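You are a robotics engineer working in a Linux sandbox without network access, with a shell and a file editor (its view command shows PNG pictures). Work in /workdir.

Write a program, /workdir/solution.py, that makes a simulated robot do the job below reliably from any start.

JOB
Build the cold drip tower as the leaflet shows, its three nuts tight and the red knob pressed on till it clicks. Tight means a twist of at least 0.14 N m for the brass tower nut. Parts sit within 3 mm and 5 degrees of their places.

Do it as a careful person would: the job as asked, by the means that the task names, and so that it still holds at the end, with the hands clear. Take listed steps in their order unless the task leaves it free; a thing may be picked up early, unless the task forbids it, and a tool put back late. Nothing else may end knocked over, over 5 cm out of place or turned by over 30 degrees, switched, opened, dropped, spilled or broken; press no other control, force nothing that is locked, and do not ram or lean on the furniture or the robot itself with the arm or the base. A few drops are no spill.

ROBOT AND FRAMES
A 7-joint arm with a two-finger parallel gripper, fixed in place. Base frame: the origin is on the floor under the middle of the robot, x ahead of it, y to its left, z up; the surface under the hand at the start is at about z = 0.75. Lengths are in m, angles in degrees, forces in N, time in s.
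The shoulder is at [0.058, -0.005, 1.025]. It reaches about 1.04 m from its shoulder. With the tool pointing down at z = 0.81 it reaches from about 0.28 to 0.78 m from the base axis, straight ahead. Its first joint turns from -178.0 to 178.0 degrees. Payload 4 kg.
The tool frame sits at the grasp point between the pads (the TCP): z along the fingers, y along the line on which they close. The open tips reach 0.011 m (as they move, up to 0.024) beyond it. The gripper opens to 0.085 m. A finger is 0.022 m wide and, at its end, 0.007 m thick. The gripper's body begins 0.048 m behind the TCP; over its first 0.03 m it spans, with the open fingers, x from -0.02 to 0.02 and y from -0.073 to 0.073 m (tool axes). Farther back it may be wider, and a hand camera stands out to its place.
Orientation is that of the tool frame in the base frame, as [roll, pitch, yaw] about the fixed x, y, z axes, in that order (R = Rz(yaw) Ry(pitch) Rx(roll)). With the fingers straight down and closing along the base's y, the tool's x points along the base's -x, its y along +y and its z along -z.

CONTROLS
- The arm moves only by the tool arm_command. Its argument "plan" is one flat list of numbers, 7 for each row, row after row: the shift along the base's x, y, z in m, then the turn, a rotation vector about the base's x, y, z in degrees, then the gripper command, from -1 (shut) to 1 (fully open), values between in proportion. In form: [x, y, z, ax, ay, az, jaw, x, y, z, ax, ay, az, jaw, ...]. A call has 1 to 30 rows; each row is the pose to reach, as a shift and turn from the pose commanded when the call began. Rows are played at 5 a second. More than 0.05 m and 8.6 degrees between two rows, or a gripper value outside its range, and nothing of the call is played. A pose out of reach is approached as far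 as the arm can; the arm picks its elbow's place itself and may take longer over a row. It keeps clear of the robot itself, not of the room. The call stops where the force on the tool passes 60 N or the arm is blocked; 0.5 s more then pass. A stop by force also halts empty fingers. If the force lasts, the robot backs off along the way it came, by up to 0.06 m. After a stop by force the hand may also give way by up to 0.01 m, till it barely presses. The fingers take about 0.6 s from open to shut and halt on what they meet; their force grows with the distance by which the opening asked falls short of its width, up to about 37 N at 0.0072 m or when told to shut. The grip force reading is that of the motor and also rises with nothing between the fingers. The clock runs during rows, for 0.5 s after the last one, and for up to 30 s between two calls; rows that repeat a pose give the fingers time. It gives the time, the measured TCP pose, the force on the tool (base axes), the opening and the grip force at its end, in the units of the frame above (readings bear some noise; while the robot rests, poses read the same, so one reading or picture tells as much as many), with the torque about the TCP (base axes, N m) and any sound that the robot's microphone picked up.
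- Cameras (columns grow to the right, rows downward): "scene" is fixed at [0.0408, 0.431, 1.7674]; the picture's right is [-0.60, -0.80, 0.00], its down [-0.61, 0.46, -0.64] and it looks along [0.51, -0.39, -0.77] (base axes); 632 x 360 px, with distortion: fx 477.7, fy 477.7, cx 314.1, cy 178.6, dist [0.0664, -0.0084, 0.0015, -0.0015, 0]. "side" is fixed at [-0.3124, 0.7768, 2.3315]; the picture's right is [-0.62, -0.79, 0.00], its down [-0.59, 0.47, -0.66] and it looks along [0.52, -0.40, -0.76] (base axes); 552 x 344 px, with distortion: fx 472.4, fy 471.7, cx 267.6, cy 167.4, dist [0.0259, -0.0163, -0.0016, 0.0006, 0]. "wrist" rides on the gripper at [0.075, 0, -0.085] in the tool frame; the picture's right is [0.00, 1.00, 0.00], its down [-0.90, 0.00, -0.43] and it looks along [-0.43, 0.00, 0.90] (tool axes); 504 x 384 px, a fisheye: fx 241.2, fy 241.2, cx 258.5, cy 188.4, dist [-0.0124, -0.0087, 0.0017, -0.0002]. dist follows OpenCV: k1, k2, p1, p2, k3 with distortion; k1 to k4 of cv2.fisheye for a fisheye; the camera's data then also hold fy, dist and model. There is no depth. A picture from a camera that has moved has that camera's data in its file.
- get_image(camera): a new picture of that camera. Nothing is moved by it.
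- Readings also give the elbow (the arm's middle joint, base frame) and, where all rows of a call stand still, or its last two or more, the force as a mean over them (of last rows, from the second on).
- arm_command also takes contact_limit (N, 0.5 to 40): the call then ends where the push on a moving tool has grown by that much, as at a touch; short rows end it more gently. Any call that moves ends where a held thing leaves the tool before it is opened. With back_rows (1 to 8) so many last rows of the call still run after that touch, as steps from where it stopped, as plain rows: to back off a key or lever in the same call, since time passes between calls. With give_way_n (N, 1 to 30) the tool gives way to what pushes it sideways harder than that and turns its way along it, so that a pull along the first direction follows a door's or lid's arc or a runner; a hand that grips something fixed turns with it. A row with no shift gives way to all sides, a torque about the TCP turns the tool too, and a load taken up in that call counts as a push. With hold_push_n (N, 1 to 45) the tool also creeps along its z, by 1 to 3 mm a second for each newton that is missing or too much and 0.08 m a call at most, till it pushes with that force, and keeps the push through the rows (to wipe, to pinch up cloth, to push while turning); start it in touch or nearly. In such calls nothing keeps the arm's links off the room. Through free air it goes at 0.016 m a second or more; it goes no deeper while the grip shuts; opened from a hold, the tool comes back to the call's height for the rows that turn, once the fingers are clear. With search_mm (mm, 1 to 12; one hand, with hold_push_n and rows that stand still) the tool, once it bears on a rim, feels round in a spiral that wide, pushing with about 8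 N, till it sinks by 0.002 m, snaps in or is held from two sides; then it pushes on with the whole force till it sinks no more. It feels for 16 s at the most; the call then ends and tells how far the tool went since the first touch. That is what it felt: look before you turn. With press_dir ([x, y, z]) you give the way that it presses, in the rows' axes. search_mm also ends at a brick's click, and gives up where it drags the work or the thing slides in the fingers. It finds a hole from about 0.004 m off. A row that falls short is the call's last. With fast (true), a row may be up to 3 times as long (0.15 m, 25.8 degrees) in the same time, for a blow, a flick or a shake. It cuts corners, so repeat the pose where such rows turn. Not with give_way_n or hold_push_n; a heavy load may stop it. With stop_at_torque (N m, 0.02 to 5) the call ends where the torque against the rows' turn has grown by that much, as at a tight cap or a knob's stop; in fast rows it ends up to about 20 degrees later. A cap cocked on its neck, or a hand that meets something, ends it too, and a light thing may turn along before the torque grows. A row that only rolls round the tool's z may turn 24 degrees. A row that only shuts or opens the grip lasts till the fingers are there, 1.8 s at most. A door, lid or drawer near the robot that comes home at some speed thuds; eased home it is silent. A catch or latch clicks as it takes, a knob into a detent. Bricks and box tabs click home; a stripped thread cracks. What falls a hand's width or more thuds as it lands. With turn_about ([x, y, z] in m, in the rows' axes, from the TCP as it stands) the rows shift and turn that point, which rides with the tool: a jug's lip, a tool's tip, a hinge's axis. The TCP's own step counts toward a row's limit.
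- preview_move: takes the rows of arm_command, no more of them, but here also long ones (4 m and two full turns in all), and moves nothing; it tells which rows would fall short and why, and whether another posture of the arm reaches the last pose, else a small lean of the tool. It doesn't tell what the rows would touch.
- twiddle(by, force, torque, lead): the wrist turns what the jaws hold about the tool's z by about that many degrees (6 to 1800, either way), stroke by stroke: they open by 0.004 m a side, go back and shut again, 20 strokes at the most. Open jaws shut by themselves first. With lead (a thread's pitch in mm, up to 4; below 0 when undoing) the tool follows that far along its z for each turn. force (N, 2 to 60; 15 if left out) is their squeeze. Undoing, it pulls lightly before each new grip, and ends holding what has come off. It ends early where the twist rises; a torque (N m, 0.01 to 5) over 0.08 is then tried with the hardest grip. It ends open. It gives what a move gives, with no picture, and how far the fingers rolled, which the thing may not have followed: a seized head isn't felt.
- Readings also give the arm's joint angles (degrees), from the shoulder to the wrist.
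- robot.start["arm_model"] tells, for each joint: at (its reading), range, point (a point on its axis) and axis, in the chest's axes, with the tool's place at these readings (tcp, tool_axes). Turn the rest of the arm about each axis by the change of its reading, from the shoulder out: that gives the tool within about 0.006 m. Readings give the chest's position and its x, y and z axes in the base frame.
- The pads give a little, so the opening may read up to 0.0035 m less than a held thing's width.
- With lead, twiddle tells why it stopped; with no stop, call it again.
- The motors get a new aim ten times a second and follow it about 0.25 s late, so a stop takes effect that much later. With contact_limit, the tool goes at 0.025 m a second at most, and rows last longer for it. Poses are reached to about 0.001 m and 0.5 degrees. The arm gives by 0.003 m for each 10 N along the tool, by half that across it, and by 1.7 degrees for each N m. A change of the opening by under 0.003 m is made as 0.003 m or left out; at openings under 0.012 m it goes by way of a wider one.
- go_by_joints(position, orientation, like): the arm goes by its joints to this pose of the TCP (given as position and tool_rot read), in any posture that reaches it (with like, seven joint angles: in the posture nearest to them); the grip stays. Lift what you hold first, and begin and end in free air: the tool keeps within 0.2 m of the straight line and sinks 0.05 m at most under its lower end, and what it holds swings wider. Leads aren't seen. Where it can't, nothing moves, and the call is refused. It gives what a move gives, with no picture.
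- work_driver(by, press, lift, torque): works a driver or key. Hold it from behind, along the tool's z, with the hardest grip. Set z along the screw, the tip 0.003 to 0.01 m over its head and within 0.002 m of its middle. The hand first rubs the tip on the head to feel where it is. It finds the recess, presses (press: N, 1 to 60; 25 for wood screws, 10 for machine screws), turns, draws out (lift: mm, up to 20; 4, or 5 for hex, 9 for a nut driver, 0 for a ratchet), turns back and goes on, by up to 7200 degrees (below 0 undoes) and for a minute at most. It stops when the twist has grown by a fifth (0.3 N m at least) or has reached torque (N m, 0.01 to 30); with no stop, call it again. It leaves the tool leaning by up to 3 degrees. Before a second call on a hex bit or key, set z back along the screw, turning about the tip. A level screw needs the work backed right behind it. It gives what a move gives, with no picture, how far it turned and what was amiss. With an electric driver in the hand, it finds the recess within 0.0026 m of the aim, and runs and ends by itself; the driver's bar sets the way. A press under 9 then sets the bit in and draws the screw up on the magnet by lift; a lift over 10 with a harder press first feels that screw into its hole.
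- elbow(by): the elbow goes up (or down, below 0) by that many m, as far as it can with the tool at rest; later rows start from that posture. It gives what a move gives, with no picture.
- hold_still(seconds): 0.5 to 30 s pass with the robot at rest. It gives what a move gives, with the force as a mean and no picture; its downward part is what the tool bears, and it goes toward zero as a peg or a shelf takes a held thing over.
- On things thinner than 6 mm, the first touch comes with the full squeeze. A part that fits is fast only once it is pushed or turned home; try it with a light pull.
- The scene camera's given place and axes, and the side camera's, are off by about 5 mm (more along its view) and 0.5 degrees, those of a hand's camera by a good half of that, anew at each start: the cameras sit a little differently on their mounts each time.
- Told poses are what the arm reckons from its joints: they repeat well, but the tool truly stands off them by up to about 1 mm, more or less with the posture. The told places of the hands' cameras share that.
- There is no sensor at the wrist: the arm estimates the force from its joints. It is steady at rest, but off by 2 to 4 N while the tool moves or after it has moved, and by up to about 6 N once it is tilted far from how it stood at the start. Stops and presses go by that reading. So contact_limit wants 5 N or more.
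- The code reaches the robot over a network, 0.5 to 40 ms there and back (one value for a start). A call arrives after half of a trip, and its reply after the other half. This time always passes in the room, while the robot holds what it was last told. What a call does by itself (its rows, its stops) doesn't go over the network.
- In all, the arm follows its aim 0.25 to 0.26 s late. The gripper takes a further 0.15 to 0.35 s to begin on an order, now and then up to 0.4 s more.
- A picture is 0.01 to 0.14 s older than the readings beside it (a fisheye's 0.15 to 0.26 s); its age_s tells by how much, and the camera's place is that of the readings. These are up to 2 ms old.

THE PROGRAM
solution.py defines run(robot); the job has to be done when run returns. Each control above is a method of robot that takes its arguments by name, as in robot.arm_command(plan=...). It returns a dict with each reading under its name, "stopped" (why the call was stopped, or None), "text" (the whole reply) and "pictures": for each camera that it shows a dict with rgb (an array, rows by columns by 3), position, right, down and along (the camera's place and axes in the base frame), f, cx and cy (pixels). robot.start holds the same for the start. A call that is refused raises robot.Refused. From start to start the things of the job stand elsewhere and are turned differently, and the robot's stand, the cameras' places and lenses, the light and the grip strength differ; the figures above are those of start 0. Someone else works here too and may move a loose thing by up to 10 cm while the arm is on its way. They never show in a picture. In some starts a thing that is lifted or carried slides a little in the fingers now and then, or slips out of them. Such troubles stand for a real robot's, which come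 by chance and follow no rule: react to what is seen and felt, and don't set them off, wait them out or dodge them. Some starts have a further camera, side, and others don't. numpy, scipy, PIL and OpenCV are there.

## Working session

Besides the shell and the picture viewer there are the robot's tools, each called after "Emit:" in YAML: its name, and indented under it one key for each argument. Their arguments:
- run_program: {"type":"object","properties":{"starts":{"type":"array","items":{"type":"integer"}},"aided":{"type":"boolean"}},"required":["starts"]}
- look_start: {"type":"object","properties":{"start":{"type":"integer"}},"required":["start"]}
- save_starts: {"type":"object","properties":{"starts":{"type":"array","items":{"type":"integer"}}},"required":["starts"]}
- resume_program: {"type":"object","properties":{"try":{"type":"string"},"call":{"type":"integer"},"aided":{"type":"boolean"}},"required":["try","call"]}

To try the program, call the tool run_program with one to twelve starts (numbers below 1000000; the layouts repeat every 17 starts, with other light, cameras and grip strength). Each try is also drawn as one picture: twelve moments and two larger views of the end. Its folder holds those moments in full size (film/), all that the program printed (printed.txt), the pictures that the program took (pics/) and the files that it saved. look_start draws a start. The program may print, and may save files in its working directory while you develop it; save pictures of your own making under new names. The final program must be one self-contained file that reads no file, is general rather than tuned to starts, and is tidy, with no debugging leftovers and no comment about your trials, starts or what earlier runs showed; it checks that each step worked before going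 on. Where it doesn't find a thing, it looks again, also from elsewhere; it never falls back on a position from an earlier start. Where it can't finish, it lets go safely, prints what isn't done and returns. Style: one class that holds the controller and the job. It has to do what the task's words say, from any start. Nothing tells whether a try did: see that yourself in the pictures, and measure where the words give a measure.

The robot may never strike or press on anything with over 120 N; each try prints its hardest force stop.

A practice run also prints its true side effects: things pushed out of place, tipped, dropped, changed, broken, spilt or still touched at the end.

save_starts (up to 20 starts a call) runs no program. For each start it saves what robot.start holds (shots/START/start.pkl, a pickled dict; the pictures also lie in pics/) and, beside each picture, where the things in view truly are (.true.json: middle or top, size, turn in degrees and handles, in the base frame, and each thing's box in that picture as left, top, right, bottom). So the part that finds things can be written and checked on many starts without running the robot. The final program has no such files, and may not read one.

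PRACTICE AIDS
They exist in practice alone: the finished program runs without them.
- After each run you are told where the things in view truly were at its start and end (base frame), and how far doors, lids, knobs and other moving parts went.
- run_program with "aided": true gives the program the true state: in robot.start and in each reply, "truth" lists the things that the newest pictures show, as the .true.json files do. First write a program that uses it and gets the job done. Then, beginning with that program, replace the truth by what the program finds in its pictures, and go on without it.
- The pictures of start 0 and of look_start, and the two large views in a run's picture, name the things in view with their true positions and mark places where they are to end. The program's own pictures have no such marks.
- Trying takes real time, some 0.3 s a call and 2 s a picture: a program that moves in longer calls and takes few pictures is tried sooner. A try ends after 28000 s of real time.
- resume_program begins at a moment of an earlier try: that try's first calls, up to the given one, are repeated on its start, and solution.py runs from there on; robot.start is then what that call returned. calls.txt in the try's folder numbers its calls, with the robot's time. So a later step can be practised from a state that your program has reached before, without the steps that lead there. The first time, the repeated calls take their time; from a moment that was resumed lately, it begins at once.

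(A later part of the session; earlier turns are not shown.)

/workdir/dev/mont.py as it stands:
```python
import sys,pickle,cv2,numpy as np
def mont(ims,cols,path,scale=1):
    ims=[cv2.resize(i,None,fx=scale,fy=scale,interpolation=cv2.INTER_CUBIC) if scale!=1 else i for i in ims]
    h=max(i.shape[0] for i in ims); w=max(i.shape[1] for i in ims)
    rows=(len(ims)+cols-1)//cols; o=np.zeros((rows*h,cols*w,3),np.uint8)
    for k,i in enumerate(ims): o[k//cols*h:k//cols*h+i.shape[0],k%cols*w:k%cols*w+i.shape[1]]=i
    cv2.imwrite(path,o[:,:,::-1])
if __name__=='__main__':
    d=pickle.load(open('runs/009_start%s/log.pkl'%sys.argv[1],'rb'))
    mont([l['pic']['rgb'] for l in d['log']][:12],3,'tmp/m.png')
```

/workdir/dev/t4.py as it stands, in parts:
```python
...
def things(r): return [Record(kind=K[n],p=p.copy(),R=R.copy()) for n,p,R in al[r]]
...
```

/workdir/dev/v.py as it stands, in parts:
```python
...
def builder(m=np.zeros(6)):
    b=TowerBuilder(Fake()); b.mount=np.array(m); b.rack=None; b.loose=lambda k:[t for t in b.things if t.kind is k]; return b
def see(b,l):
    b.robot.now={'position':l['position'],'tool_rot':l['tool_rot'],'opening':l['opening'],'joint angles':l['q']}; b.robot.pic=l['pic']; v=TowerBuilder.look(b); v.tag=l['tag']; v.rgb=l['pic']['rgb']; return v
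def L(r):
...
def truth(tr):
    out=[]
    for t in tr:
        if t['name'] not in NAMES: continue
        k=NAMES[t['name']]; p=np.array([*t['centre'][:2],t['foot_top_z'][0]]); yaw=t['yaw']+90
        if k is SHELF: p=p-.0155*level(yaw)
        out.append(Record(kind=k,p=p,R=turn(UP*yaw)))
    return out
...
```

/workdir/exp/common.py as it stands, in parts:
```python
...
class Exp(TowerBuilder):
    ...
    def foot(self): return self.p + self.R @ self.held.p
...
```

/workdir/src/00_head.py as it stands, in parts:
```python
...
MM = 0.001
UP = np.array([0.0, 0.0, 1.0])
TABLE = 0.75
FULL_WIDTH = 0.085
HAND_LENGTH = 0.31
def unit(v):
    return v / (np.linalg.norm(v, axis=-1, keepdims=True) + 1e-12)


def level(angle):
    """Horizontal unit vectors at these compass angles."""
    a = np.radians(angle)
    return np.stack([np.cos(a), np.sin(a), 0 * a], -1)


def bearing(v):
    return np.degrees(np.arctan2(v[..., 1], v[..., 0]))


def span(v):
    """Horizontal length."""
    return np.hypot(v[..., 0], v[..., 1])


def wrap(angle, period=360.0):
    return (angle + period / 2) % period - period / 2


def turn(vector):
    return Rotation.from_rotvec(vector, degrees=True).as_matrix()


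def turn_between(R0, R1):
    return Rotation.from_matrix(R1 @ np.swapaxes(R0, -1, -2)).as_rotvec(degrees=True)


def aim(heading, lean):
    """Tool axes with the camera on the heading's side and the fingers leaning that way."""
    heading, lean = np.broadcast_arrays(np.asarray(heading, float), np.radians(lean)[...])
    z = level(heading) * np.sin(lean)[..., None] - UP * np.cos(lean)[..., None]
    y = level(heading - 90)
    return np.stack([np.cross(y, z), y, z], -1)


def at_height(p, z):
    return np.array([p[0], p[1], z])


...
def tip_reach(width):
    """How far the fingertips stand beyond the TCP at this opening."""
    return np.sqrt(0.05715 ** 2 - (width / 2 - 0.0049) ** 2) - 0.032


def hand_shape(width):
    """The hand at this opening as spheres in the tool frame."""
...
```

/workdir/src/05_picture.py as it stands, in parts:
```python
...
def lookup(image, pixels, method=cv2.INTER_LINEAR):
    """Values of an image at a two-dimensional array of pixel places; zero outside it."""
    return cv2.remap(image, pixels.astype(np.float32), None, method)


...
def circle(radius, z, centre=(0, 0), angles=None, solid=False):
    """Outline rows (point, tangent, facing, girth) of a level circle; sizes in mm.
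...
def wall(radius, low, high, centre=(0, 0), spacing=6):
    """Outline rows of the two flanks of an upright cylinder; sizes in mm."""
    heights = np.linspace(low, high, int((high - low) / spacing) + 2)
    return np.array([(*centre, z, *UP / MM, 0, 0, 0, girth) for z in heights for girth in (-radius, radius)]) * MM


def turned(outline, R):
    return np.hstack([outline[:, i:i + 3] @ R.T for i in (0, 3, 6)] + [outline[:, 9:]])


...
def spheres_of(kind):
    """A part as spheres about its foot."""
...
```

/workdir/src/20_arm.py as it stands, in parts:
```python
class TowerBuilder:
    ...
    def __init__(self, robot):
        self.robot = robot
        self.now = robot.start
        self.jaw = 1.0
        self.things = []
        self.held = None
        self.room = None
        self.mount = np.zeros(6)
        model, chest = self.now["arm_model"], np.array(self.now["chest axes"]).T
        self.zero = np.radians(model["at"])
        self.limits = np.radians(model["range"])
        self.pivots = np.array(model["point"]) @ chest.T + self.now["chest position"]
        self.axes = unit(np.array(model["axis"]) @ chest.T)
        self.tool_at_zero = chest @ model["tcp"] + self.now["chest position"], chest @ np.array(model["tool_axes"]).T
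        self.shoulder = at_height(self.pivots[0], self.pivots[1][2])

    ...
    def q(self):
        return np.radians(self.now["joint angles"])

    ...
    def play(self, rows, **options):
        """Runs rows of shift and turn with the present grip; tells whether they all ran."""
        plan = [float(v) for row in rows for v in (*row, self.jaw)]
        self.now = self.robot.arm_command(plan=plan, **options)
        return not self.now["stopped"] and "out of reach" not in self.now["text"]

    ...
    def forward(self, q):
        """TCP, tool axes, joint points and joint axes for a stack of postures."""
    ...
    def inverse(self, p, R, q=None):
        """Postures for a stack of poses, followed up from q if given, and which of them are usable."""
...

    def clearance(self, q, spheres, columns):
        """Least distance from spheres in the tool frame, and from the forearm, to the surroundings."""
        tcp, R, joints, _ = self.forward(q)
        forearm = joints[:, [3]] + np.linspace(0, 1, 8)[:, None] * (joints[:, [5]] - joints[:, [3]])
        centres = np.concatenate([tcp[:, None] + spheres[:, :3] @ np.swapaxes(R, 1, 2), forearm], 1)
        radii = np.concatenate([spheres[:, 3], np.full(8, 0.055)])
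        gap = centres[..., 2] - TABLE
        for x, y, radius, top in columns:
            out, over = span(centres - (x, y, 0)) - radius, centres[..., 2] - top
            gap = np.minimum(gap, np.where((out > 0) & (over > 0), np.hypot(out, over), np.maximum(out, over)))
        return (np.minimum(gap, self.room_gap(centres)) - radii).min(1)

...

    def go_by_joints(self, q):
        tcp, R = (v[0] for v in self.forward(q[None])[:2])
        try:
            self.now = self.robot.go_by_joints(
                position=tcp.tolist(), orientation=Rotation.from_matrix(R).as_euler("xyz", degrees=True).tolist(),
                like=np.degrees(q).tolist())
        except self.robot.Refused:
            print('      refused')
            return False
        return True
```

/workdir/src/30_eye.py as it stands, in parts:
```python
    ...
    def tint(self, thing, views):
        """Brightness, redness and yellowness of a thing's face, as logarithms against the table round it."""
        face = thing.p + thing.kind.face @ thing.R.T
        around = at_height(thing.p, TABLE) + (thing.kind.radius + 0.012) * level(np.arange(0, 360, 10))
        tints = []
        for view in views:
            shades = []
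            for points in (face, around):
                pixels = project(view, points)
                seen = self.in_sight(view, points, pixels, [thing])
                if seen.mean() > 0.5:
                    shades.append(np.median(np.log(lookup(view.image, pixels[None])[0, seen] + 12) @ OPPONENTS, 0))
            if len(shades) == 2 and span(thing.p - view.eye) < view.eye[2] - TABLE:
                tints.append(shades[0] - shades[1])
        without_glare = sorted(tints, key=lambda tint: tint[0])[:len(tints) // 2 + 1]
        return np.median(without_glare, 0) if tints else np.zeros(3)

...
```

```bash
cd /workdir; cat > src/10_parts.py <<'E'
ROD_CIRCLE = 0.062
ROD_TOP = 1.004
THIRDS = np.array([0.0, 120.0, 240.0])
ROD_SPOTS = ROD_CIRCLE / MM * level(THIRDS)[:, :2]


def kind(name, count, solids, outline, rings=(), face=None, tint=None, grip=(0, 0, 0), **more):
    """A kind of part; sizes in mm, from the middle of its foot.

    solids: upright cylinders (x, y, radius, top) that contain it. outline: the edges that it shows.
    rings: the circles (radius, height) by which it is first found. face: points that show its tint.
    grip: the width between the pads, their height, and how far the fingertips reach past that."""
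    solids = np.array(solids, float) * MM
    width, grip_height, grip_depth = np.array(grip) * MM
    return Record(**{
        "name": name, "count": count, "solids": solids, "outline": np.vstack(outline), "rings": np.array(rings) * MM,
        "face": face, "tint": tint, "width": width, "grip_height": grip_height, "grip_depth": grip_depth,
        "height": solids[:, 3].max(), "radius": (span(solids) + solids[:, 2]).max(), "stands_at": TABLE,
        "glass": False, "three_armed": False, **more})


def shelf_outline():
    arm = np.vstack([
        circle(44, 12, angles=np.arange(26, 95, 5.2)), circle(3.7, 12, (62, 0)),
        circle(13, 12, (62, 0), np.arange(-75, 76, 15)),
        [np.r_[np.array([x, side * (19.2 - x / 10), 12]) * MM, unit(np.array([10, -side, 0])), 0, 0, 0, 0]
         for x in (47, 52, 57) for side in (-1, 1)]])
    return [circle(24.3, 12)] + [turned(arm, turn(UP * angle)) for angle in THIRDS]


BASE = kind("base", 1, [(0, 0, 80, 16), (0, 0, 38, 22)] + [(*spot, 3, 254) for spot in ROD_SPOTS],
            [circle(79.4, 15), circle(33.1, 20.7), circle(38.1, 20.7)]
            + [row for spot in ROD_SPOTS for row in (wall(2.75, 30, 251, spot, 9), circle(2.35, 254, spot))],
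            [(79.4, 15), (33.1, 20), (38.1, 20)], three_armed=True)
SHELF = kind("shelf", 2, [(0, 0, 44, 12)] + [(*spot * k, 13.5, 12) for spot in ROD_SPOTS for k in (0.75, 1)],
             shelf_outline(), [(24.3, 12), (44, 12)], grip=(20, 10, 7), three_armed=True)
PILLAR = kind("pillar", 6, [(0, 0, 9, 100)],
              [circle(8.8, 100), circle(3.4, 100), wall(8.7, 10, 95, spacing=9), circle(8.7, 0, solid=True)],
              [(8.8, 100), (3.4, 100)], grip=(17.5, 88, 14), stands_at=TABLE + 0.01)
CARAFE = kind("carafe", 1, [(0, 0, 31.7, 70)], [circle(27.1, 70), circle(24.2, 70), circle(31.9, 51), circle(31.9, 38)],
              [(26, 70), (31.9, 51), (31.9, 38)], circle(31.5, 44), (-0.33, 0.13, 0.03), (63, 50, 14), glass=True)
FUNNEL = kind("funnel", 1, [(0, 0, 28, 17)], [circle(28.1, 17)],
              [(28.1, 17)], circle(20, 15), (-0.16, 0.7, 0.47), (56, 16.5, 6))
DISH = kind("dish", 1, [(0, 0, 30.5, 14.5)], [circle(30.5, 14.5)],
            [(30.5, 14.5)], circle(14, 6), (0.5, 0.14, 0.04), (60, 11, 7))
LID = kind("lid", 1, [(0, 0, 31, 16)], [circle(31.1, 16), circle(3.9, 16)],
           [(31.1, 16), (3.9, 16)], circle(18, 16), (-0.1, 0.31, 0.24), (63, 14.5, 4.5))
AMBER = kind("amber glass", 1, [(0, 0, 28, 62)], [circle(28, 62), circle(25.2, 62), circle(28, 14), wall(28, 20, 56)],
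             [(28, 62), (28, 14)], circle(15, 30), (-0.28, 0.29, 0.4), (55, 50, 12), glass=True)
BLUE = kind("blue glass", 1, [(0, 0, 31.9, 78)],
            [circle(31.9, 78), circle(29, 78), circle(31.6, 14), wall(31.6, 20, 72), circle(7.9, 19.6)],
            [(31.6, 78), (31.6, 14)], circle(18, 40), (-0.13, -0.17, -0.3), (63.5, 64, 12), glass=True)
FILTER = kind("filter", 1, [(0, 0, 19.5, 4), (0, 0, 5.6, 54)],
              [circle(19.4, 4), circle(5.4, 54, angles=np.arange(0, 360, 12)), wall(1.8, 14, 42, spacing=4)],
              [(19.4, 4), (5.4, 54)], circle(12, 4), (0.08, 0.08, -0.05), (11.5, 50, 7))
NUT = kind("nut", 3, [(0, 0, 10.5, 14.8)], [circle(10.5, 14.8), circle(3.2, 14.8), wall(10.5, 6, 12)],
           [(10.5, 12)], circle(6.8, 14.8), (-0.08, 0.25, 0.58), (21, 11.5, 8))
KNOB = kind("knob", 1, [(0, 0, 9.6, 14)], [circle(9.3, 14), circle(9.6, 0.5, solid=True), wall(9.6, 3, 10)],
            [(9.4, 12)], circle(4.5, 14), (-0.12, 0.62, 0.39), (19.3, 11.5, 8))
NEEDLE = kind("needle", 1, [(0, 0, 3.5, 100), (0, 0, 6.5, 32)],
              [circle(3.3, 100), wall(3.4, 42, 97, spacing=5), circle(6.3, 30)],
              [], wall(0, 45, 95), (-0.55, 0.06, 0.38), (7, 92, 8), stands_at=TABLE + 0.012)
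RACK = kind("rack", 1, [(x, y, 27, 10) for x in range(-50, 101, 25) for y in (-25, 25)]
            + [(x, y, 5, 35) for x in (-50, 0, 50) for y in (-26, 26)] + [(98, 0, 12, 28)], [circle(11, 26, (98, 0))])
KINDS = [BASE, SHELF, PILLAR, CARAFE, FUNNEL, DISH, LID, AMBER, BLUE, FILTER, NUT, KNOB, NEEDLE]


def step(part, on, seat, entry, leans, rod=None, offsets=(0,)):
    """A step of the leaflet: the part, what centres it, the height of its foot when home and when it first
    meets the tower, the hand's leans that suit it, and which rod it goes on, counted from the farthest."""
    return Record(kind=part, on=on, seat=TABLE + seat * MM, entry=TABLE + entry * MM, leans=leans, rod=rod,
                  offsets=np.array(offsets) * MM)


STEPS = [
    step(CARAFE, BASE, 16, 23, (-5, 0, -10, 5), offsets=(0, 4, -4)),
    step(FUNNEL, CARAFE, 79, 86, (-5, 0, -10, 5), offsets=(0, 4, -4)),
    *[step(PILLAR, BASE, 16, 254, (58, 64, 52, 70), rod) for rod in range(3)],
    step(SHELF, BASE, 116, 254, (0, 5, -5, 10, -10)),
    step(AMBER, SHELF, 114, 128, (0, 5, -5, 10), offsets=(0, 4, -4)),
    step(FILTER, AMBER, 118, 176, (0, 5, -5, 10)),
    step(DISH, AMBER, 173, 176, (0, 8, 15)),
    *[step(PILLAR, BASE, 128, 254, (25, 35, 45), rod) for rod in range(3)],
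    step(SHELF, BASE, 228, 254, (15, 10, 20, 25)),
    *[step(NUT, BASE, 245.5, 254, (0,), rod) for rod in range(3)],
    step(BLUE, SHELF, 226, 240, (10, 0, 20, 30)),
    step(NEEDLE, BLUE, 230, 248, (0, 8, 15, 25)),
    step(LID, BLUE, 298.3, 330, (10, 0, 20)),
    step(KNOB, NEEDLE, 320.4, 330, (0, 8, 15))]

ON_TABLE = np.diag([3 * MM, 3 * MM, 0, 0, 0, 3])[[0, 1, 5]]
MOUNT_DOUBT = np.diag([3 * MM, 3 * MM, 7 * MM, 0.4, 0.4, 0.4])
OPPONENTS = np.array([[1 / 3, 1, 0.5], [1 / 3, -1, 0.5], [1 / 3, 0, -1]])
ARM_ROOM = 0.56
LEAST_GAP = 2 * MM
CELL = 2 * MM
MAP = np.stack(np.meshgrid(np.arange(-0.4, 1.1, CELL), np.arange(-1.05, 1.05, CELL), [0.0]), -1)[:, :, 0]


def cell_of(points):
    return (points[..., :2] - MAP[0, 0, :2]) / CELL


def grips_for(part, leans, offsets=(0,)):
    """Ways to hold a part, as TCP poses in its own frame; the best first. A shelf is held by its ring."""
    spots = [(np.zeros(3), 0)]
    if part is SHELF:
        spots = [(0.034 * level(angle), angle + side) for angle in (60, 54, 66, 48, 72, 42, 78) for side in (90, -90)]
    grips = []
    for (rank, lean), offset, (spot, heading) in itertools.product(enumerate(leans), offsets, spots):
        R = aim(heading, lean)
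        height = max(part.grip_height, 3 * MM - part.grip_depth * R[2, 2] + 0.011 * abs(R[2, 0]))
        p = spot + UP * height - R @ [offset, 0, tip_reach(part.width) - part.grip_depth]
        grips.append(Record(p=p, R=R, cost=0.5 * MM * rank + 0.2 * abs(offset)))
    return grips


E
python3 - <<'E'
s=open('/workdir/src/20_arm.py').read()
s=s.replace("""        self.held = None
        self.room = None
""","""        self.base = self.rack = self.held = self.grip = None
        self.bare = self.top = None
        self.room = np.float32(ARM_ROOM - span(MAP))
""")
a=s.index("    def clearance"); b=s.index("    def go_by_joints")
s=s[:a]+'''    def clearance(self, q, spheres, columns, landing=False):
        """Least distance from spheres in the tool frame, and from the forearm, to the surroundings.

        For the end of a way straight down (landing), what stays wholly under the hand does not count."""
        tcp, R, joints, _ = self.forward(q)
        forearm = joints[:, [3]] + np.linspace(0, 1, 8)[:, None] * (joints[:, [5]] - joints[:, [3]])
        centres = np.float32(np.concatenate([tcp[:, None] + spheres[:, :3] @ np.swapaxes(R, 1, 2), forearm], 1))
        radii = np.float32(np.concatenate([spheres[:, 3], np.full(8, 0.055)]))
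        lowest = (centres[..., 2] - radii).min(1)
        gap = np.where(landing & (lowest > TABLE + LEAST_GAP), 1, lowest - TABLE)
        gap = np.minimum(gap, (lookup(self.room, cell_of(centres)) - radii).min(1))
        for x, y, radius, top in np.float32(columns):
            near = (lowest < top + (0.5 * MM if landing else 0.05)) & (span(tcp - (x, y, 0)) < 0.45)
            out = np.hypot(centres[near, :, 0] - x, centres[near, :, 1] - y) - radius
            over = centres[near, :, 2] - top
            apart = np.where((out > 0) & (over > 0), np.hypot(out, over), np.maximum(out, over))
            gap[near] = np.minimum(gap[near], (apart - radii).min(1))
        return gap

    def load_shape(self):
        """The hand as it is, with what it holds."""
        spheres = hand_shape(self.width)
        if self.held:
            load = spheres_of(self.held.kind)
            load[:, :3] = (load[:, :3] - self.grip.p) @ self.grip.R
            spheres = np.vstack([spheres, load])
        return spheres

    def climb(self, q, height, sidestep=np.zeros(3)):
        """Postures that lead from q straight up to this height, drawn in only as far as the reach asks."""
        p, R = (v[0] for v in self.forward(q[None])[:2])
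        route = [q]
        for z in np.linspace(p[2], height, int(np.ceil((height - p[2]) / 0.04)) + 1)[1:] if height > p[2] else ():
            wrist = at_height(p, z) + sidestep * min((z - p[2]) / 0.1, 1) - HAND_LENGTH * R[:, 2] - self.shoulder
            distance = np.clip(span(wrist), 0.23, np.sqrt(max(0.725 ** 2 - wrist[2] ** 2, 0.08)))
            goal = self.shoulder + at_height(wrist * distance / span(wrist), wrist[2]) + HAND_LENGTH * R[:, 2]
            posture = self.inverse(goal[None], R[None], route[-1][None])[0][0]
            route.append(np.clip(posture, self.limits[:, 0] + 0.03, self.limits[:, 1] - 0.03))
        return route

    @staticmethod
    def filled_in(route, pitch):
        legs = [np.linspace(a, b, int(np.abs(b - a).max() / pitch) + 2)[1:] for a, b in zip(route, route[1:])]
        return np.vstack([route[0], *legs])

    def route_margin(self, route, spheres, columns):
        """By how much a route of postures keeps more distance than is wanted, at its worst place."""
        path = self.filled_in(route, 0.04)
        gap, tcp = self.clearance(path, spheres, columns), self.forward(path)[0]
        from_ends = [min(0.6 * gap[end], gap[end] - MM) + 0.04 * np.abs(path - path[end]).max(1) for end in (0, -1)]
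        wanted = np.minimum(0.025, np.minimum(*from_ends))
        return min((gap - wanted).min(), span(tcp - self.shoulder).min() - 0.2)

    def travel(self, goal):
        """Goes to a posture, over or round whatever stands in the way."""
        spheres, columns, chance = self.load_shape(), self.columns(), np.random.default_rng(0)
        heights = [(0, 0), (0.95, 0), (0, 0.95), (0.95, 0.95), (1.12, 0), (0, 1.12), (1.12, 0.95), (0.95, 1.12),
                   (1.12, 1.12), (1.2, 1.2), (1.27, 1.27)]
        best = -1, None
        for attempt in range(len(heights) * 6):
            sidesteps = chance.normal(0, 0.07, (2, 3)) * [1, 1, 0] * (attempt >= len(heights))
            first, second = heights[attempt % len(heights)]
            route = self.climb(self.q, first, sidesteps[0]) + self.climb(goal, second, sidesteps[1])[::-1]
            best = max(best, (self.route_margin(route, spheres, columns), route), key=lambda entry: entry[0])
            if best[0] >= 0:
                break
        if best[0] < -0.012:
            raise RuntimeError("there is no free way for the arm")
        self.follow(best[1], spheres, columns)

    def follow(self, route, spheres, columns):
        """Takes the tool along a route; where the arm has room, its elbow is brought back to the route too."""
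        path = self.filled_in(route, 0.01)
        tcp, R = self.forward(path)[:2]
        pace = np.maximum(np.linalg.norm(np.diff(tcp, axis=0), axis=1) / 0.035,
                          np.linalg.norm(turn_between(R[:-1], R[1:]), axis=1) / 6)
        rows = np.append(np.flatnonzero(np.diff(np.cumsum(pace) // 1)), len(path) - 1)
        for part in np.array_split(rows, len(rows) // 18 + 1):
            self.play(np.hstack([tcp[part] - self.p, turn_between(self.R, R[part])]))
            if self.now["stopped"]:
                raise RuntimeError("the arm was stopped on its way: %s" % self.now["stopped"])
            wanted = path[part[-1]]
            elbows = self.forward(np.array([self.q, wanted]))[2][:, 3]
            astray = np.linalg.norm(self.p - tcp[part[-1]]) > 0.01 or np.linalg.norm(turn_between(self.R, R[part[-1]])) > 4
            if astray or np.linalg.norm(elbows[0] - elbows[1]) > 0.09:
                has_room = self.clearance(np.linspace(self.q, wanted, 12), spheres, columns).min() > 0.02
                if not (has_room and self.go_by_joints(wanted)) and astray:
                    raise RuntimeError("the arm could not follow its way")

'''+s[b:].replace("            print('      refused')\n","")
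open('/workdir/src/20_arm.py','w').write(s)
s=open('/workdir/src/30_eye.py').read()
s=s.replace("face = thing.p + thing.kind.face @ thing.R.T","face = thing.p + thing.kind.face[:, :3] @ thing.R.T")
open('/workdir/src/30_eye.py','w').write(s)
E
cat > src/40_plan.py <<'E'

    # ------------------------------------------------------------------ choosing grips

    def loose(self, part):
        return [thing for thing in self.things if thing.kind is part and not thing.placed]

    def tower(self):
        return [thing for thing in self.things if thing.placed]

    def seat_of(self, task):
        """Where the task's part is to end, as the tower stands now."""
        support = [thing for thing in self.tower() if thing.kind is task.on][-1]
        p = support.p if task.rod is None else self.base.p + self.base.R @ self.rods[task.rod]
        return Record(p=at_height(p, task.seat), R=self.base.R)

    def rise_over_tower(self, task):
        """How high over its seat a part is clear of the tower."""
        return max(ROD_TOP, self.columns()[:, 3].max()) + 0.01 - task.seat

    def stations(self, part, place, grips, rise, spare, skip):
        """For each grip, the best turn of the hand about a part at this place that comes straight down from rise."""
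        turns = place.R @ turn(np.outer(THIRDS if part.three_armed else np.arange(0, 360, 5.0), UP))
        p = np.vstack([place.p + turns @ grip.p for grip in grips])
        R = np.vstack([turns @ grip.R for grip in grips])
        low, usable = self.inverse(p, R)
        high = low
        for share in (0.5, 1):
            high, good = self.inverse(p + UP * rise * share, R, high)
            usable &= good
        gap = np.where(usable, 0.012, -1.0)
        for width in (min(part.width + spare, FULL_WIDTH), part.width):
            open_ = gap > -0.005
            if open_.any():
                gap[open_] = np.minimum(gap[open_], self.clearance(low[open_], hand_shape(width), self.columns(skip), True))
        sideways = np.abs(wrap(bearing(R[:, :, 1]) + 90 - bearing(p - self.shoulder)))
        merit = gap - 0.02 * MM * sideways - 0.01 * np.maximum(np.radians(30) - high[:, 3], 0)
        best = merit.reshape(len(grips), -1).argmax(1) + len(turns) * np.arange(len(grips))
        return [Record(p=p[i], R=R[i], q=high[i], rise=rise, gap=gap[i], merit=merit[i], grip=grip)
                for i, grip in zip(best, grips)]

    def pick_stations(self, thing, grips):
        rise = 0.055 if thing.kind.stands_at > TABLE else thing.kind.height - thing.kind.grip_height + 0.04
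        return self.stations(thing.kind, thing, grips, rise, PICK_SPARE, [thing])

    def choose(self, things, grips, goal, rise):
        """The thing and the hand's station over it that leave most room both there and at the goal, or None."""
        ends = self.stations(things[0].kind, goal, grips, rise, PLACE_SPARE, things if len(things) == 1 else ())
        ends = [end for end in ends if end.gap > LEAST_GAP]
        choices = [(min(start.merit, end.merit) + 0.2 * (start.merit + end.merit) - end.grip.cost, thing, start)
                   for thing in (things if ends else ())
                   for start, end in zip(self.pick_stations(thing, [end.grip for end in ends]), ends)
                   if start.gap > LEAST_GAP]
        return max(choices, key=lambda choice: choice[0])[1:] if choices else None
E
sed -i 's/^LEAST_GAP = 2 \* MM/LEAST_GAP = 2 * MM\nPICK_SPARE, PLACE_SPARE = 16 * MM, 8 * MM/' src/10_parts.py
sed -i 's/b.rack=None; b.loose=lambda k:\[t for t in b.things if t.kind is k\]; //; s/R=turn(UP\*yaw)))/R=turn(UP*yaw),placed=k is BASE))/' dev/v.py
cat > dev/t7.py <<'E'
from v import *
for r in (.42,.47,.52,.56,.59,.62):
  rows=[]
  for yaw in (0,15,30,45,60,90):
    b=builder(); b.room[:]=1; b.base=Record(kind=BASE,p=np.array([b.shoulder[0]+r,0,TABLE]),R=turn(UP*yaw),placed=True); b.things=[b.base]; b.now=dict(b.now); b.now['joint angles']=[0,10,0,90,0,60,0]
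    b.rods=sorted(ROD_CIRCLE*level(THIRDS),key=lambda x:-span(b.base.p+b.base.R@x-b.shoulder)); row=[]
    for task in STEPS:
        g=b.seat_of(task); G=grips_for(task.kind,task.leans,task.offsets); S=b.stations(task.kind,g,G,b.rise_over_tower(task),PLACE_SPARE,()); s=max(S,key=lambda s:s.merit-s.grip.cost)
        row.append('%3d/%3d'%(max(s.gap*1e3,-99),round(np.degrees(np.arctan2(s.R[2,0],-s.R[2,2]))))); b.things.append(Record(kind=task.kind,p=g.p,R=g.R,placed=True))
    print(r,'%2d'%yaw,' '.join(row),flush=True)
E
cd dev; time python3 t7.py
```

```text
0.42  0   8/ -5   9/ -5   5/ 58   5/ 58   5/ 58   2/  0  12/  0 -14/  0  12/  0   5/ 25   5/ 25   5/ 25  12/ 15   7/  0   7/  0   7/  0  12/ 10  12/  0  12/ 10   6/  0
0.42 15   8/ -5   9/ -5   5/ 58   5/ 58   5/ 58   2/  0  12/  0 -14/  0  12/  0   5/ 25   5/ 25   5/ 25  12/ 15   7/  0   7/  0   7/  0  12/ 10  12/  0  12/ 10   6/  0
0.42 30   8/ -5   9/ -5   5/ 58   5/ 58   5/ 58   2/  0  12/  0 -14/  0  12/  0   5/ 25   5/ 25   5/ 25  12/ 15   7/  0   7/  0   7/  0  12/ 10  12/  0  12/ 10   6/  0
0.42 45   8/ -5   9/ -5   5/ 58   5/ 58   5/ 58   2/  0  12/  0 -14/  0  12/  0   5/ 25   5/ 25   5/ 25  12/ 15   7/  0   7/  0   7/  0  12/ 10  12/  0  12/ 10   6/  0
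0.42 60   8/ -5   9/ -5   5/ 58   5/ 58   5/ 58   2/  0  12/  0 -14/  0  12/  0   5/ 25   5/ 25   5/ 25  12/ 15   7/  0   7/  0   7/  0  12/ 10  12/  0  12/ 10   6/  0
0.42 90   8/ -5   9/ -5   5/ 58   5/ 58   5/ 58   2/  0  12/  0 -14/  0  12/  0   5/ 25   5/ 25   5/ 25  12/ 15   7/  0   7/  0   7/  0  12/ 10  12/  0  12/ 10   6/  0
0.47  0   8/ -5   9/ -5   5/ 52   5/ 58   5/ 58   2/  0  12/  0 -14/  0  12/  0   5/ 25   5/ 25   5/ 25  12/ 15   7/  0   7/  0   7/  0  12/ 10  12/  0  12/ 10   6/  0
0.47 15   8/ -5   9/ -5   5/ 52   5/ 58   5/ 58   2/  0  12/  0 -14/  0  12/  0   5/ 25   5/ 25   5/ 25  12/ 15   7/  0   7/  0   7/  0  12/ 10  12/  0  12/ 10   6/  0
0.47 30   8/ -5   9/ -5   5/ 58   5/ 58   5/ 58   2/  0  12/  0 -14/  0  12/  0   5/ 25   5/ 25   5/ 25  12/ 15   7/  0   7/  0   7/  0  12/ 10  12/  0  12/ 10   6/  0
0.47 45   8/ -5   9/ -5   5/ 58   5/ 58   5/ 58   2/  0  12/  0 -14/  0  12/  0   5/ 25   5/ 25   5/ 25  12/ 15   7/  0   7/  0   7/  0  12/ 10  12/  0  12/ 10   6/  0
0.47 60   8/ -5   9/ -5   5/ 58   5/ 58   5/ 58   2/  0  12/  0 -14/  0  12/  0   5/ 25   5/ 25   5/ 25  12/ 15   7/  0   7/  0   7/  0  12/ 10  12/  0  12/ 10   6/  0
0.47 90   8/ -5   9/ -5   5/ 58   5/ 58   5/ 58   2/  0  12/  0 -14/  0  12/  0   5/ 25   5/ 25   5/ 25  12/ 15   7/  0   7/  0   7/  0  12/ 10  12/  0  12/ 10   6/  0
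0.52  0   8/ -5   9/ -5   5/ 52   5/ 58   5/ 58   2/  0  12/  0 -14/  0  12/  0   5/ 25   5/ 25   5/ 25  12/ 15   7/  0   7/  0   7/  0  12/ 10  12/  0  12/ 10   6/  0
0.52 15   8/ -5   9/ -5   5/ 52   5/ 58   5/ 58   2/  0  12/  0 -14/  0  12/  0   5/ 25   5/ 25   5/ 25  12/ 15   7/  0   7/  0   7/  0  12/ 10  12/  0  12/ 10   6/  0
0.52 30   8/ -5   9/ -5   5/ 58   5/ 58   5/ 58   2/  0  12/  0 -14/  0  12/  0   5/ 25   5/ 25   5/ 25  12/ 15   7/  0   7/  0   7/  0  12/ 10  12/  0  12/ 10   6/  0
0.52 45   8/ -5   9/ -5   5/ 58   5/ 58   5/ 58   2/  0  12/  0 -14/  0  12/  0   5/ 25   5/ 25   5/ 25  12/ 15   7/  0   7/  0   7/  0  12/ 10  12/  0  12/ 10   6/  0
0.52 60   8/ -5   9/ -5   5/ 58   5/ 58   5/ 58   2/  0  12/  0 -14/  0  12/  0   5/ 25   5/ 25   5/ 25  12/ 15   7/  0   7/  0   7/  0  12/ 10  12/  0  12/ 10   6/  0
0.52 90   8/ -5   9/ -5   5/ 58   5/ 58   5/ 58   2/  0  12/  0 -14/  0  12/  0   5/ 25   5/ 25   5/ 25  12/ 15   7/  0   7/  0   7/  0  12/ 10  12/  0  12/ 10   6/  0
0.56  0   8/ -5   9/ -5   5/ 52   5/ 58   5/ 58   2/  0  12/  0 -14/  0  12/  0   5/ 25   5/ 25   5/ 25  12/ 15   7/  0   7/  0   7/  0  12/ 10  12/  8  12/ 10   6/  0
0.56 15   8/ -5   9/ -5   5/ 52   5/ 58   5/ 58   2/  0  12/  0 -14/  0  12/  0   5/ 25   5/ 25   5/ 25  12/ 15   7/  0   7/  0   7/  0  12/ 10  12/  8  12/ 10   6/  0
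0.56 30   8/ -5   9/ -5   5/ 58   5/ 58   5/ 58   2/  0  12/  0 -14/  0  12/  0   5/ 25   5/ 25   5/ 25  12/ 15   7/  0   7/  0   7/  0  12/ 10  12/  8  12/ 10   6/  0
0.56 45   8/ -5   9/ -5   5/ 58   5/ 58   5/ 58   2/  0  12/  0 -14/  0  12/  0   5/ 25   5/ 25   5/ 25  12/ 15   7/  0   7/  0   7/  0  12/ 10  12/  8  12/ 10   6/  0
0.56 60   8/ -5   9/ -5   5/ 58   5/ 58   5/ 58   2/  0  12/  0 -14/  0  12/  0   5/ 25   5/ 25   5/ 25  12/ 15   7/  0   7/  0   7/  0  12/ 10  12/  8  12/ 10   6/  0
0.56 90   8/ -5   9/ -5   5/ 58   5/ 58   5/ 58   2/  0  12/  0 -14/  0  12/  0   5/ 25   5/ 25   5/ 25  12/ 15   7/  0   7/  0   7/  0  12/ 10  12/  8  12/ 10   6/  0
0.59  0   8/ -5   9/ -5   5/ 52   5/ 58   5/ 58   2/  0  12/  0 -14/  0  12/  0   5/ 25   5/ 25   5/ 25  12/ 15   7/  0   7/  0   7/  0  12/ 10  12/  8  12/ 10   6/  0
0.59 15   8/ -5   9/ -5   5/ 52   5/ 58   5/ 58   2/  0  12/  0 -14/  0  12/  0   5/ 25   5/ 25   5/ 25  12/ 15   7/  0   7/  0   7/  0  12/ 10  12/  8  12/ 10   6/  0
0.59 30   8/ -5   9/ -5   5/ 58   5/ 58   5/ 58   2/  0  12/  0 -14/  0  12/  0   5/ 25   5/ 25   5/ 25  12/ 15   7/  0   7/  0   7/  0  12/ 10  12/  8  12/ 10   6/  0
0.59 45   8/ -5   9/ -5   5/ 58   5/ 58   5/ 58   2/  0  12/  0 -14/  0  12/  0   5/ 25   5/ 25   5/ 25  12/ 15   7/  0   7/  0   7/  0  12/ 10  12/  8  12/ 10   6/  0
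0.59 60   8/ -5   9/ -5   5/ 58   5/ 58   5/ 58   2/  0  12/  0 -14/  0  12/  0   5/ 25   5/ 25   5/ 25  12/ 15   7/  0   7/  0   7/  0  12/ 10  12/  8  12/ 10   6/  0
0.59 90   8/ -5   9/ -5   5/ 58   5/ 58   5/ 58   2/  0  12/  0 -14/  0  12/  0   5/ 25   5/ 25   5/ 25  12/ 15   7/  0   7/  0   7/  0  12/ 10  12/  8  12/ 10   6/  0
0.62  0   8/ -5   9/ -5   5/ 52   5/ 58   5/ 58   2/  0  12/  0 -15/  5  12/  0   5/ 25   5/ 25   5/ 25  12/ 15 -99/  0   7/  0   7/  0  12/ 10  12/ 15  12/ 10   6/  8
0.62 15   8/ -5   9/ -5   5/ 52   5/ 58   5/ 58   2/  0  12/  0 -15/  5  12/  0   5/ 25   5/ 25   5/ 25  12/ 15 -99/  0   7/  0   7/  0  12/ 10  12/ 15  12/ 10   6/  8
0.62 30   8/ -5   9/ -5   5/ 58   5/ 58   5/ 58   2/  0  12/  0 -15/  5  12/  0   5/ 25   5/ 25   5/ 25  12/ 15 -99/  0   7/  0   7/  0  12/ 10  12/ 15  12/ 10   6/  8
0.62 45   8/ -5   9/ -5   5/ 58   5/ 58   5/ 58   2/  0  12/  0 -15/  5  12/  0   5/ 25   5/ 25   5/ 25  12/ 15 -99/  0   7/  0   7/  0  12/ 10  12/ 15  12/ 10   6/  8
0.62 60   7/  0   9/ -5   5/ 58   5/ 58   5/ 58   2/  0  12/  0 -15/  5  12/  0   5/ 25   5/ 25   5/ 25  12/ 15 -99/  0 -99/  0   7/  0  12/ 10  12/ 15  12/ 10   6/  8
0.62 90   8/ -5   9/ -5   5/ 58   5/ 58   5/ 58   2/  0  12/  0 -15/  5  12/  0   5/ 25   5/ 25   5/ 25  12/ 15 -99/  0   7/  0   7/  0  12/ 10  12/ 15  12/ 10   6/  8
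real	0m39.573s
user	0m39.443s
sys	0m0.436s
```

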